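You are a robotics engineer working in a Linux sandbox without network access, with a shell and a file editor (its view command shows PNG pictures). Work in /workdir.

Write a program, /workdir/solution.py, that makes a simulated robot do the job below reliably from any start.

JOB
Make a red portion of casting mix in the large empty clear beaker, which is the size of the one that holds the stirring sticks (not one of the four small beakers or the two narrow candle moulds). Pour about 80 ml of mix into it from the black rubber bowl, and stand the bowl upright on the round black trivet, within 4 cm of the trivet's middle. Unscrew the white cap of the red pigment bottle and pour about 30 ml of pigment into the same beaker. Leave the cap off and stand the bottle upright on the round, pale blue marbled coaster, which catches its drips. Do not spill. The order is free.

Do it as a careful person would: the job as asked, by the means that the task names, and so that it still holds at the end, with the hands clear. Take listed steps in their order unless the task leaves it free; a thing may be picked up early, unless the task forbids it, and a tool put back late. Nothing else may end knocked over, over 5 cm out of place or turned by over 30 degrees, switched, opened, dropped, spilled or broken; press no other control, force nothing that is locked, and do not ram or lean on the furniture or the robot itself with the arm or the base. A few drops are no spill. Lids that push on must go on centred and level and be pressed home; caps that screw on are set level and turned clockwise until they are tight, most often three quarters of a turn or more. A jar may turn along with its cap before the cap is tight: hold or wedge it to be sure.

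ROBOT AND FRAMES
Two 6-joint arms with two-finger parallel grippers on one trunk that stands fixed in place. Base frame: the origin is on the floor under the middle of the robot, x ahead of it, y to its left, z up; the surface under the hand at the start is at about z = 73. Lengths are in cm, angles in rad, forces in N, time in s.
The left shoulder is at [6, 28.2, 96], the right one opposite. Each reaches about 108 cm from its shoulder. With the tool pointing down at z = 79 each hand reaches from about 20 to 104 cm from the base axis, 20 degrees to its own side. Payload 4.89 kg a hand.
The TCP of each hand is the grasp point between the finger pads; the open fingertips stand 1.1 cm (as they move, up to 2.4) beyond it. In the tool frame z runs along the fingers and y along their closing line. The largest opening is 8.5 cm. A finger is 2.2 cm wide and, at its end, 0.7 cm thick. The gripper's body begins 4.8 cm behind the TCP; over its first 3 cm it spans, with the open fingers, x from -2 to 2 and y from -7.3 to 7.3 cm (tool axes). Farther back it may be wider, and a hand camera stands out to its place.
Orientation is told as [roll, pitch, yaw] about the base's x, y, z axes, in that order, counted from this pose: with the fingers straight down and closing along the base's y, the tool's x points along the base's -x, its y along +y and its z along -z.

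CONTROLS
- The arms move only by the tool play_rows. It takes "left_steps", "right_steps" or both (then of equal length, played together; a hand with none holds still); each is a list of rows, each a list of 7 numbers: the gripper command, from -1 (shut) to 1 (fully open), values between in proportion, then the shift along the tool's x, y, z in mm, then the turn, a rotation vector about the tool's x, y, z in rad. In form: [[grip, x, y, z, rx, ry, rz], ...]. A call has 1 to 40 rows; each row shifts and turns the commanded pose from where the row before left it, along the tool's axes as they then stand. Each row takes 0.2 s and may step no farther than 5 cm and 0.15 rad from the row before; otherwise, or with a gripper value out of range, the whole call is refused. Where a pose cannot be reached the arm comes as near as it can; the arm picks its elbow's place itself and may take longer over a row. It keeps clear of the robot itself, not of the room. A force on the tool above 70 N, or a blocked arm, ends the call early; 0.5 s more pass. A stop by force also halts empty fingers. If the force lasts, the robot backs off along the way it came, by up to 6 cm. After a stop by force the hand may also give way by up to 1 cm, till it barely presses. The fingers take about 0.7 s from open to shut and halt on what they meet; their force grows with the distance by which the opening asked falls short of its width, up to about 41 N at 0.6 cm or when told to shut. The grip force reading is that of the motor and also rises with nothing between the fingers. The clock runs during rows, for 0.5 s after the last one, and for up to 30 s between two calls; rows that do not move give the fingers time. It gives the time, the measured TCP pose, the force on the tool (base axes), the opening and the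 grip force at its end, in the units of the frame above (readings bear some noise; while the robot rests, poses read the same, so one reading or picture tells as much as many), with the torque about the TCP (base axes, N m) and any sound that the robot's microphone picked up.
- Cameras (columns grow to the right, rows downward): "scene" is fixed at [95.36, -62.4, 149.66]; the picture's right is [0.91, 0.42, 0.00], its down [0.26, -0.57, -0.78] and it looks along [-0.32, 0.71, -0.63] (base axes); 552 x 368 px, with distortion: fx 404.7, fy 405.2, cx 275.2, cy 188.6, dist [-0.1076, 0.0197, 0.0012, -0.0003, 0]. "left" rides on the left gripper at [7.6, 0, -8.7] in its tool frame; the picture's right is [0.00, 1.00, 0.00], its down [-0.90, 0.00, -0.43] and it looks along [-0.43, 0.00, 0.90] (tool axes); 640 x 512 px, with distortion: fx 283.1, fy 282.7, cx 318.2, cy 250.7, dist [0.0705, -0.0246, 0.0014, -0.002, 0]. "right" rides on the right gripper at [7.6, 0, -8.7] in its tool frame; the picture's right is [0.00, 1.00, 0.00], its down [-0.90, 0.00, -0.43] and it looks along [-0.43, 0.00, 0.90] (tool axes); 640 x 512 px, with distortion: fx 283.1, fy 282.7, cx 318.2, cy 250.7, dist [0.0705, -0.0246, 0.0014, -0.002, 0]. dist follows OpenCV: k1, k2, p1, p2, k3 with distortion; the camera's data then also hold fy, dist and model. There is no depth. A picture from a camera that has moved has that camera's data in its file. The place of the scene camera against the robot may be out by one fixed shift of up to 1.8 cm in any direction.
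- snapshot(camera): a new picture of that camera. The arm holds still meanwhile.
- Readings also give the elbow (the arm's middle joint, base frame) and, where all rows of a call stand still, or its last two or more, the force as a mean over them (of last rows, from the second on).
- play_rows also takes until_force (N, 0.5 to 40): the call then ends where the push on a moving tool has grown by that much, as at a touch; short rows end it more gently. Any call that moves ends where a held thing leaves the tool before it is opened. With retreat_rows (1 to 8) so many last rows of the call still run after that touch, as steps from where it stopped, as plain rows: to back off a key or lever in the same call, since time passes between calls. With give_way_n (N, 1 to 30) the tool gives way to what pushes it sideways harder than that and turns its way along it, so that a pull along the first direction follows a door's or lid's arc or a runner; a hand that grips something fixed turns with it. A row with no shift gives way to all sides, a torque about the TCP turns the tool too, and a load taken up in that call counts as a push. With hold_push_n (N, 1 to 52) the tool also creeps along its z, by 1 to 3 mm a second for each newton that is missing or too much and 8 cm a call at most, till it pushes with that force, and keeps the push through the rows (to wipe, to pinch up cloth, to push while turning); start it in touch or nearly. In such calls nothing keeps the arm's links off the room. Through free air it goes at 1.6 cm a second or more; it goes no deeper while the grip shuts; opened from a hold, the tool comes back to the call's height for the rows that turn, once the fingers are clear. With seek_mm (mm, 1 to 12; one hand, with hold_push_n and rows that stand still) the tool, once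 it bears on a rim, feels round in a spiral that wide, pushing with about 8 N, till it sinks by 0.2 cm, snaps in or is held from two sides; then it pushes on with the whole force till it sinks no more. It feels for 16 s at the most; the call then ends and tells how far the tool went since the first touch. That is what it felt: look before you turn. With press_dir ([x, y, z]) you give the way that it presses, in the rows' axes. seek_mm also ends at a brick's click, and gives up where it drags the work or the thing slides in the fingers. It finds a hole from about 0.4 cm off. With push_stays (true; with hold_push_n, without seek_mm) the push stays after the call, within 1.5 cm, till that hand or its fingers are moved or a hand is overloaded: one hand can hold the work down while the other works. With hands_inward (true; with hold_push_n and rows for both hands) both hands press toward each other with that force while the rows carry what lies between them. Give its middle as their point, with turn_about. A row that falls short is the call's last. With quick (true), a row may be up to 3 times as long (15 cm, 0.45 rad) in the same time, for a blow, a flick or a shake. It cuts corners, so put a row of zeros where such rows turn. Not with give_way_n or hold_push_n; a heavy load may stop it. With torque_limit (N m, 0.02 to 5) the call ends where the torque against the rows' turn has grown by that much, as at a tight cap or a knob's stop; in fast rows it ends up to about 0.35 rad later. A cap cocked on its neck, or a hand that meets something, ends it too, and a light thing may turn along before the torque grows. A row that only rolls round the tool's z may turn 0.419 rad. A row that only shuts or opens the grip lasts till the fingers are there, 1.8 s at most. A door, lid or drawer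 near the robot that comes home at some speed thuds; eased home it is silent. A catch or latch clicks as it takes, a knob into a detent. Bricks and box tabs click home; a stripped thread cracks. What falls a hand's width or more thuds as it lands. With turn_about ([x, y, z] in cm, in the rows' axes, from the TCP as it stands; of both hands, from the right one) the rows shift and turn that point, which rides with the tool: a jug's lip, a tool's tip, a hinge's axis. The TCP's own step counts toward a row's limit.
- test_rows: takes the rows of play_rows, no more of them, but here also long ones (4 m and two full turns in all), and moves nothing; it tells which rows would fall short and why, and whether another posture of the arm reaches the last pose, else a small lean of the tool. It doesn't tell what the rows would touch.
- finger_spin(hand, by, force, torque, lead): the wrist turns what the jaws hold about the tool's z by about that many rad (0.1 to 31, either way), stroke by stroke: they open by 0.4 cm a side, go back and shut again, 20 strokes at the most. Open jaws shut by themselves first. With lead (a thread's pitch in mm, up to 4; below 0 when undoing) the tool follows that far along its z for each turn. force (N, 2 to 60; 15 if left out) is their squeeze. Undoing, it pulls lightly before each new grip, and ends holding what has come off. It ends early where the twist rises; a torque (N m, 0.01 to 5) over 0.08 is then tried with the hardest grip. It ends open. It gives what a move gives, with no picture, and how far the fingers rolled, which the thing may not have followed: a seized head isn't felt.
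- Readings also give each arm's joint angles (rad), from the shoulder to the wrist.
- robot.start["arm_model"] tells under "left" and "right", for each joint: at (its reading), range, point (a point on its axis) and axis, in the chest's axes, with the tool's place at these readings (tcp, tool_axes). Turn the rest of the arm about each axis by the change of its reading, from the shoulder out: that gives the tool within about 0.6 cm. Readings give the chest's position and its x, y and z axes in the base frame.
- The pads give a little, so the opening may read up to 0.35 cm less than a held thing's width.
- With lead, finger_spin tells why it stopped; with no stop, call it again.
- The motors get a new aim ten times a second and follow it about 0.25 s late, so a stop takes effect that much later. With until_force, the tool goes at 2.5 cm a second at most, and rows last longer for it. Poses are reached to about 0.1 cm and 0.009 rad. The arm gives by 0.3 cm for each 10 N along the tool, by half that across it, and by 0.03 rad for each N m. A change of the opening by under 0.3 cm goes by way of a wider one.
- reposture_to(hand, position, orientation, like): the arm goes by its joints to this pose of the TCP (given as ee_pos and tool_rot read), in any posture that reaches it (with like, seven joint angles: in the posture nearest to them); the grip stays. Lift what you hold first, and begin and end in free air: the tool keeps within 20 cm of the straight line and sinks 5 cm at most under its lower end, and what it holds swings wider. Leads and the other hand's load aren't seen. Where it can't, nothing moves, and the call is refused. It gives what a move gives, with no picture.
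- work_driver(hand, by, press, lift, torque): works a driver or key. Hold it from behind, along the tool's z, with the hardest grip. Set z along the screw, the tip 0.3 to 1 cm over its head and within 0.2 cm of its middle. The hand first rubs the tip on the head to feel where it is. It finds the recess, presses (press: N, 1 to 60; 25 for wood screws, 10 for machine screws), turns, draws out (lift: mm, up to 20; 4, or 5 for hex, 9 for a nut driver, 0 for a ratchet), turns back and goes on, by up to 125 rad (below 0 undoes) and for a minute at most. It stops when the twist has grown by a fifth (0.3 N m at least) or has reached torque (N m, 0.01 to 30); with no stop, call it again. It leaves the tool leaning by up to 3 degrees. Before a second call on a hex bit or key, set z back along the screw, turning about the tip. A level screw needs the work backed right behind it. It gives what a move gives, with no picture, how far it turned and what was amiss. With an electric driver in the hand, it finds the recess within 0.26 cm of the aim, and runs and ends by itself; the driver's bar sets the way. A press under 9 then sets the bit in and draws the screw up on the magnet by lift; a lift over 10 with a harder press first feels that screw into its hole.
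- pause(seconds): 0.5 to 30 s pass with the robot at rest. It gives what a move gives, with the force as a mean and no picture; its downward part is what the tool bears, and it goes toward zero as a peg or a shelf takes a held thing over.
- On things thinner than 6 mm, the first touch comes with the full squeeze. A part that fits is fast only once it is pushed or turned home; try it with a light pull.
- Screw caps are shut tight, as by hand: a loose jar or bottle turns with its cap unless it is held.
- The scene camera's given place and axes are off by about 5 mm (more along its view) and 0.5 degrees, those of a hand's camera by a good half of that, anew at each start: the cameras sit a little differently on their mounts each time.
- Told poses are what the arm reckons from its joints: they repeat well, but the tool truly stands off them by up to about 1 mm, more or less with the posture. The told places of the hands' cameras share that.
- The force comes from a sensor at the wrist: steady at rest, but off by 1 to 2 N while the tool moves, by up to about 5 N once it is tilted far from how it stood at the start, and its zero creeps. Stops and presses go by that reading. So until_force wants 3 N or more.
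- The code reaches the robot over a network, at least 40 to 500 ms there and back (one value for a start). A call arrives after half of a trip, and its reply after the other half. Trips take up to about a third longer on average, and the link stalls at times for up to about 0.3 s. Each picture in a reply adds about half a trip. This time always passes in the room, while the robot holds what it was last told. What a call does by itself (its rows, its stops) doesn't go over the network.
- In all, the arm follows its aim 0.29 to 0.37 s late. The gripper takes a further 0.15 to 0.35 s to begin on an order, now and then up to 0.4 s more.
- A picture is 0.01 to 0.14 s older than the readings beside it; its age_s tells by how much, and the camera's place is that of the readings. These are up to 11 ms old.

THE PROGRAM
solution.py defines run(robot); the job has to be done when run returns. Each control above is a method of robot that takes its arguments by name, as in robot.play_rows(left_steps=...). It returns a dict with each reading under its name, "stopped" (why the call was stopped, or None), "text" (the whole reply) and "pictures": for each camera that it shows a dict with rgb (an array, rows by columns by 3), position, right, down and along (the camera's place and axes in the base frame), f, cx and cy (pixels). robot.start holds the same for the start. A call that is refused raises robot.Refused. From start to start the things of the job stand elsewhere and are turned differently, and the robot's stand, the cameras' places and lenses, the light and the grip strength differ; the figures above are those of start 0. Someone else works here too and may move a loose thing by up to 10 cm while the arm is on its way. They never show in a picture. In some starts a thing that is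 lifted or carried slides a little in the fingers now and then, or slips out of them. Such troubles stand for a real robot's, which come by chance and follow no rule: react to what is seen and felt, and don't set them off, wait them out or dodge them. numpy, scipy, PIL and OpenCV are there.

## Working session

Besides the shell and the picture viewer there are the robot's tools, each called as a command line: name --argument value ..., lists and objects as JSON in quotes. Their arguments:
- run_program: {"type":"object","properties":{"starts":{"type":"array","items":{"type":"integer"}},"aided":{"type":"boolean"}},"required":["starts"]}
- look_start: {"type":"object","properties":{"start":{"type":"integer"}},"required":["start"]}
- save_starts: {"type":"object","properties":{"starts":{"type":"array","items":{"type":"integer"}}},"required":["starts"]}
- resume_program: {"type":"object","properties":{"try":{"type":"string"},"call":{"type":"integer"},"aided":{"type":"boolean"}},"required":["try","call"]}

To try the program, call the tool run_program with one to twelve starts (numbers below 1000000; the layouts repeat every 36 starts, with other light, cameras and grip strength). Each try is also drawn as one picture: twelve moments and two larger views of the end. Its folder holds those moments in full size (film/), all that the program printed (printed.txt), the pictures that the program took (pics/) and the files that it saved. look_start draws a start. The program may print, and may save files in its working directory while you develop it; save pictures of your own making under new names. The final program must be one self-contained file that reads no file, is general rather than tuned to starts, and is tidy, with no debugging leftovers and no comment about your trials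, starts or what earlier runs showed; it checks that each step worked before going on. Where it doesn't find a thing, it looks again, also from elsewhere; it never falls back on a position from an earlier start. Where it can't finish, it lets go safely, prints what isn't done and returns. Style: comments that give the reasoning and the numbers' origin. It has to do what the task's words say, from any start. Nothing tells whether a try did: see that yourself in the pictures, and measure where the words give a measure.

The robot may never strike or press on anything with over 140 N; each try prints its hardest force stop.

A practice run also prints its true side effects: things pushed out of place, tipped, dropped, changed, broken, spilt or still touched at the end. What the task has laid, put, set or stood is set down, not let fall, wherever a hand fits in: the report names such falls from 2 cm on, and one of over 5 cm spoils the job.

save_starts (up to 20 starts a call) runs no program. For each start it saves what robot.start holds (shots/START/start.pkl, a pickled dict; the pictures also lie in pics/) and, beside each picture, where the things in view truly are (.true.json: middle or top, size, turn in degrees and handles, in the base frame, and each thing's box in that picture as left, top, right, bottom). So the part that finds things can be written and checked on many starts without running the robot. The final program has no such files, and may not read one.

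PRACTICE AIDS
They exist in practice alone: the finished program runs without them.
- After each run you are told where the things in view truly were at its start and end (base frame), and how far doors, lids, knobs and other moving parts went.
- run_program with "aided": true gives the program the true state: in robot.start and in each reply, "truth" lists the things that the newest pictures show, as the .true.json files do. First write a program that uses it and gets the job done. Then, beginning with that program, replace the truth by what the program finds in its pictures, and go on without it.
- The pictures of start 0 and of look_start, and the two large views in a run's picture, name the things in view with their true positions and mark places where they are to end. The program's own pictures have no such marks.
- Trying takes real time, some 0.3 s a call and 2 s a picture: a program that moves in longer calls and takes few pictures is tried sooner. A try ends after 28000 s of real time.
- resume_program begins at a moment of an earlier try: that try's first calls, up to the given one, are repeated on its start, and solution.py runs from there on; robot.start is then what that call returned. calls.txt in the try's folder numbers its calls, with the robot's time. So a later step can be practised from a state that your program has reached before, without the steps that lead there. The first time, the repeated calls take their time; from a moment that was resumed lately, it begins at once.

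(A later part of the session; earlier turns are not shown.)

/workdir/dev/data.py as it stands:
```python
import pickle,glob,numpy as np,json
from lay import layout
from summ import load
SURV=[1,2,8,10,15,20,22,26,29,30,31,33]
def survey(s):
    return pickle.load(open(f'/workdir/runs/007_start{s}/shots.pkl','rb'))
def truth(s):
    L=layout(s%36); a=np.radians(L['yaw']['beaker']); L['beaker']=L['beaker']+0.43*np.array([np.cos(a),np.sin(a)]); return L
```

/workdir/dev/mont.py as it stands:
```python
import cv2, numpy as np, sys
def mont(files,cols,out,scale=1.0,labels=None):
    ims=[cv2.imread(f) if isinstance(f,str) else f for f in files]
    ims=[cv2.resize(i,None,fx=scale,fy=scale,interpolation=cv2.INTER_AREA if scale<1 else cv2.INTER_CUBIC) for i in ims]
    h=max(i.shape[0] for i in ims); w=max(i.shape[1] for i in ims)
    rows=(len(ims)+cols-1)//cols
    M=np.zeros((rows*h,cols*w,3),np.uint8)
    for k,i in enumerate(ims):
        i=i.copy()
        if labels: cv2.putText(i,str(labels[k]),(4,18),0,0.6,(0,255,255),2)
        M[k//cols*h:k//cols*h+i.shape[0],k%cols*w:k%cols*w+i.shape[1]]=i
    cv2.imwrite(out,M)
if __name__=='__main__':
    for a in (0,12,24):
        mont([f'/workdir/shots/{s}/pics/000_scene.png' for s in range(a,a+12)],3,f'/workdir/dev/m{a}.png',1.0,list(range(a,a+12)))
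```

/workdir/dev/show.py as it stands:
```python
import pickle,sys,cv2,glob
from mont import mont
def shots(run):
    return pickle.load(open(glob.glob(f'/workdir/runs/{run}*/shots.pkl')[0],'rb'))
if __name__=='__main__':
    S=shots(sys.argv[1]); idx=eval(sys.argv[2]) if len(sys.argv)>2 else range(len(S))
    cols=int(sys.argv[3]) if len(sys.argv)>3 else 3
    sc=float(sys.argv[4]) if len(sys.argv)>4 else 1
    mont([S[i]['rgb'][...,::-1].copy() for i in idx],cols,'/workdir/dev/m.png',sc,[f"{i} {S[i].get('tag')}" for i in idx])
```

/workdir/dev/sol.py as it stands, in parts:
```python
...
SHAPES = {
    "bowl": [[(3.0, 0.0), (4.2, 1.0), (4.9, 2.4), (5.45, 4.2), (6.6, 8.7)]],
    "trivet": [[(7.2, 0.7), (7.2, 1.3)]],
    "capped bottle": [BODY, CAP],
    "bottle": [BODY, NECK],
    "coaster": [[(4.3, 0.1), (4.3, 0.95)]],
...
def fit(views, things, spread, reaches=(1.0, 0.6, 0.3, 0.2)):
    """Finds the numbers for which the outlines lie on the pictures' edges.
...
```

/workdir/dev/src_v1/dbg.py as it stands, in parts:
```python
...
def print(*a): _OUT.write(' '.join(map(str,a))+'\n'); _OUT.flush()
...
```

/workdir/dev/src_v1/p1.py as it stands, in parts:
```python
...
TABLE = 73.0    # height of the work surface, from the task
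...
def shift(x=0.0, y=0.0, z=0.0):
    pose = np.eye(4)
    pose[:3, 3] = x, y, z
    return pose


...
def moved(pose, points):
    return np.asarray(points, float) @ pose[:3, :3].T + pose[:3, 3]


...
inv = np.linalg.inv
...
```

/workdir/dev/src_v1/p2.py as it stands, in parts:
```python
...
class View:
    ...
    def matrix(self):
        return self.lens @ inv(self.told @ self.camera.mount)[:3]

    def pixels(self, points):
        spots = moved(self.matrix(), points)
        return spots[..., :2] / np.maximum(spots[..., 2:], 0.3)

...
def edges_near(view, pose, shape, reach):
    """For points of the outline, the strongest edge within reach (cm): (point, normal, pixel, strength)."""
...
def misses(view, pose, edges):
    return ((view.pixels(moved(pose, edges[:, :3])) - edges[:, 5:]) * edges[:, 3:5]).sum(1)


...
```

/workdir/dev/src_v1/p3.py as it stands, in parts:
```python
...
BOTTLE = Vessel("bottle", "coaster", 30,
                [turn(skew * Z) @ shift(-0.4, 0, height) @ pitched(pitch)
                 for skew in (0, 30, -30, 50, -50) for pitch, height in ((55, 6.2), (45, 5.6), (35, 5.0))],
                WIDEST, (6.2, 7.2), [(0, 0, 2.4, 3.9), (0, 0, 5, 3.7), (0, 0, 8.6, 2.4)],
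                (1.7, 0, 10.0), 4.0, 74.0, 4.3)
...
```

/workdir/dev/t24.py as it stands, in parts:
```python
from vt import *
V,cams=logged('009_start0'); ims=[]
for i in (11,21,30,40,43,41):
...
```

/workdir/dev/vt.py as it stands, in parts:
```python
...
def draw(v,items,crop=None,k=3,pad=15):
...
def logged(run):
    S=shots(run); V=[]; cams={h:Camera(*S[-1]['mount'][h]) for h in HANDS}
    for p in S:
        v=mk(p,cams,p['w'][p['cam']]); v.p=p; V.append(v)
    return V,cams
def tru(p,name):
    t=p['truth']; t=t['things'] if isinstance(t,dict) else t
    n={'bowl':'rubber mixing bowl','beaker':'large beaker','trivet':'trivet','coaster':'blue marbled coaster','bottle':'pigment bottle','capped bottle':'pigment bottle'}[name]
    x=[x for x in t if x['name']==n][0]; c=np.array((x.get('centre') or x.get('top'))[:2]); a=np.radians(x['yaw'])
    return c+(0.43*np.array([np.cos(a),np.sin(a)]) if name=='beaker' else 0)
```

View /workdir/dev/m.png

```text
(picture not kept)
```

```bash
cd /workdir/dev; cat > t25.py <<'E'
from vt import *
V,cams=logged('009_start0'); ims=[]
for i in (26,29,44,43):
    v=V[i]; n='capped bottle' if i==26 else 'bottle'
    if i==43: P=v.p['TL']@inv(BOTTLE.grasps[1])
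    else: P=shift(*tru(v.p,n),TABLE+(i==44)*1.0)
    P=fit([v],lambda by:[(shift(*by)@P,SHAPES[n])],[.05,.05,.05],(.3,.2))[0]
    # silhouette radius by height: for each height the largest circle whose tangent points are still inside
    im=draw(v,[(P,SHAPES[n])],800); ims.append(im[::-1,::-1])
    E=edges_near(v,P,SHAPES[n],0.4); m=misses(v,P,E); pix=v.pixels(moved(P,E[:,:3])); ax=v.pixels(moved(P,E[:,:3]*[0,0,1]))
    sg=np.sign(((pix-ax)*E[:,3:5]).sum(1)); cm=-m*sg*moved(v.matrix(),moved(P,E[:,:3]))[:,2]/v.lens[0,0]
    ok=abs(m)<50
    print(i,' '.join('%.1f:%.2f'%(h,np.median(cm[k])) for h in np.arange(0,10.5,.4) if (k:=ok&(abs(E[:,2]-h)<.2)).sum()>2))
cv2.imwrite('m.png',np.hstack([im[:795] for im in ims]))
E
python3 t25.py
```

```text
26 0.0:-0.05 0.4:0.00 0.8:-0.03 1.2:-0.01 1.6:0.05 2.0:0.01 2.4:0.01 2.8:-0.02 3.2:-0.05 3.6:-0.00 4.0:0.01 4.4:-0.06 4.8:-0.03 5.2:0.05 5.6:0.01 6.0:0.06 6.4:0.00 6.8:-0.06 7.2:-0.07 7.6:-0.08 8.0:-0.08 8.8:0.03 9.2:-0.02 9.6:-0.00 10.0:0.00 10.4:0.04
29 0.0:-0.04 0.4:-0.00 0.8:-0.05 1.2:0.00 1.6:0.02 2.0:0.02 2.4:0.07 2.8:0.02 3.2:-0.02 3.6:-0.12 4.0:-0.12 4.4:-0.03 4.8:-0.04 5.2:-0.03 5.6:-0.02 6.0:-0.00 6.4:0.01 6.8:-0.03 7.2:0.00 7.6:0.01 8.4:0.02 8.8:-0.05 9.2:-0.05 9.6:-0.05 10.0:-0.06
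44 0.0:-0.05 0.4:-0.04 0.8:0.04 1.2:0.06 1.6:-0.07 2.0:-0.06 2.4:-0.07 2.8:-0.04 3.2:-0.03 3.6:-0.04 4.0:-0.04 4.4:-0.03 4.8:-0.03 5.2:0.01 5.6:-0.04 6.0:-0.05 6.4:-0.01 6.8:-0.03 7.2:-0.02 7.6:-0.01 8.4:-0.01 8.8:-0.04 9.2:-0.04 9.6:-0.04 10.0:-0.04
43 0.0:-0.01 0.4:0.02 0.8:0.01 1.2:0.01 1.6:0.00 2.0:0.00 2.4:0.00 2.8:0.00 3.2:-0.01 7.2:-0.17 7.6:-0.16 8.0:0.08 8.4:-0.17
```

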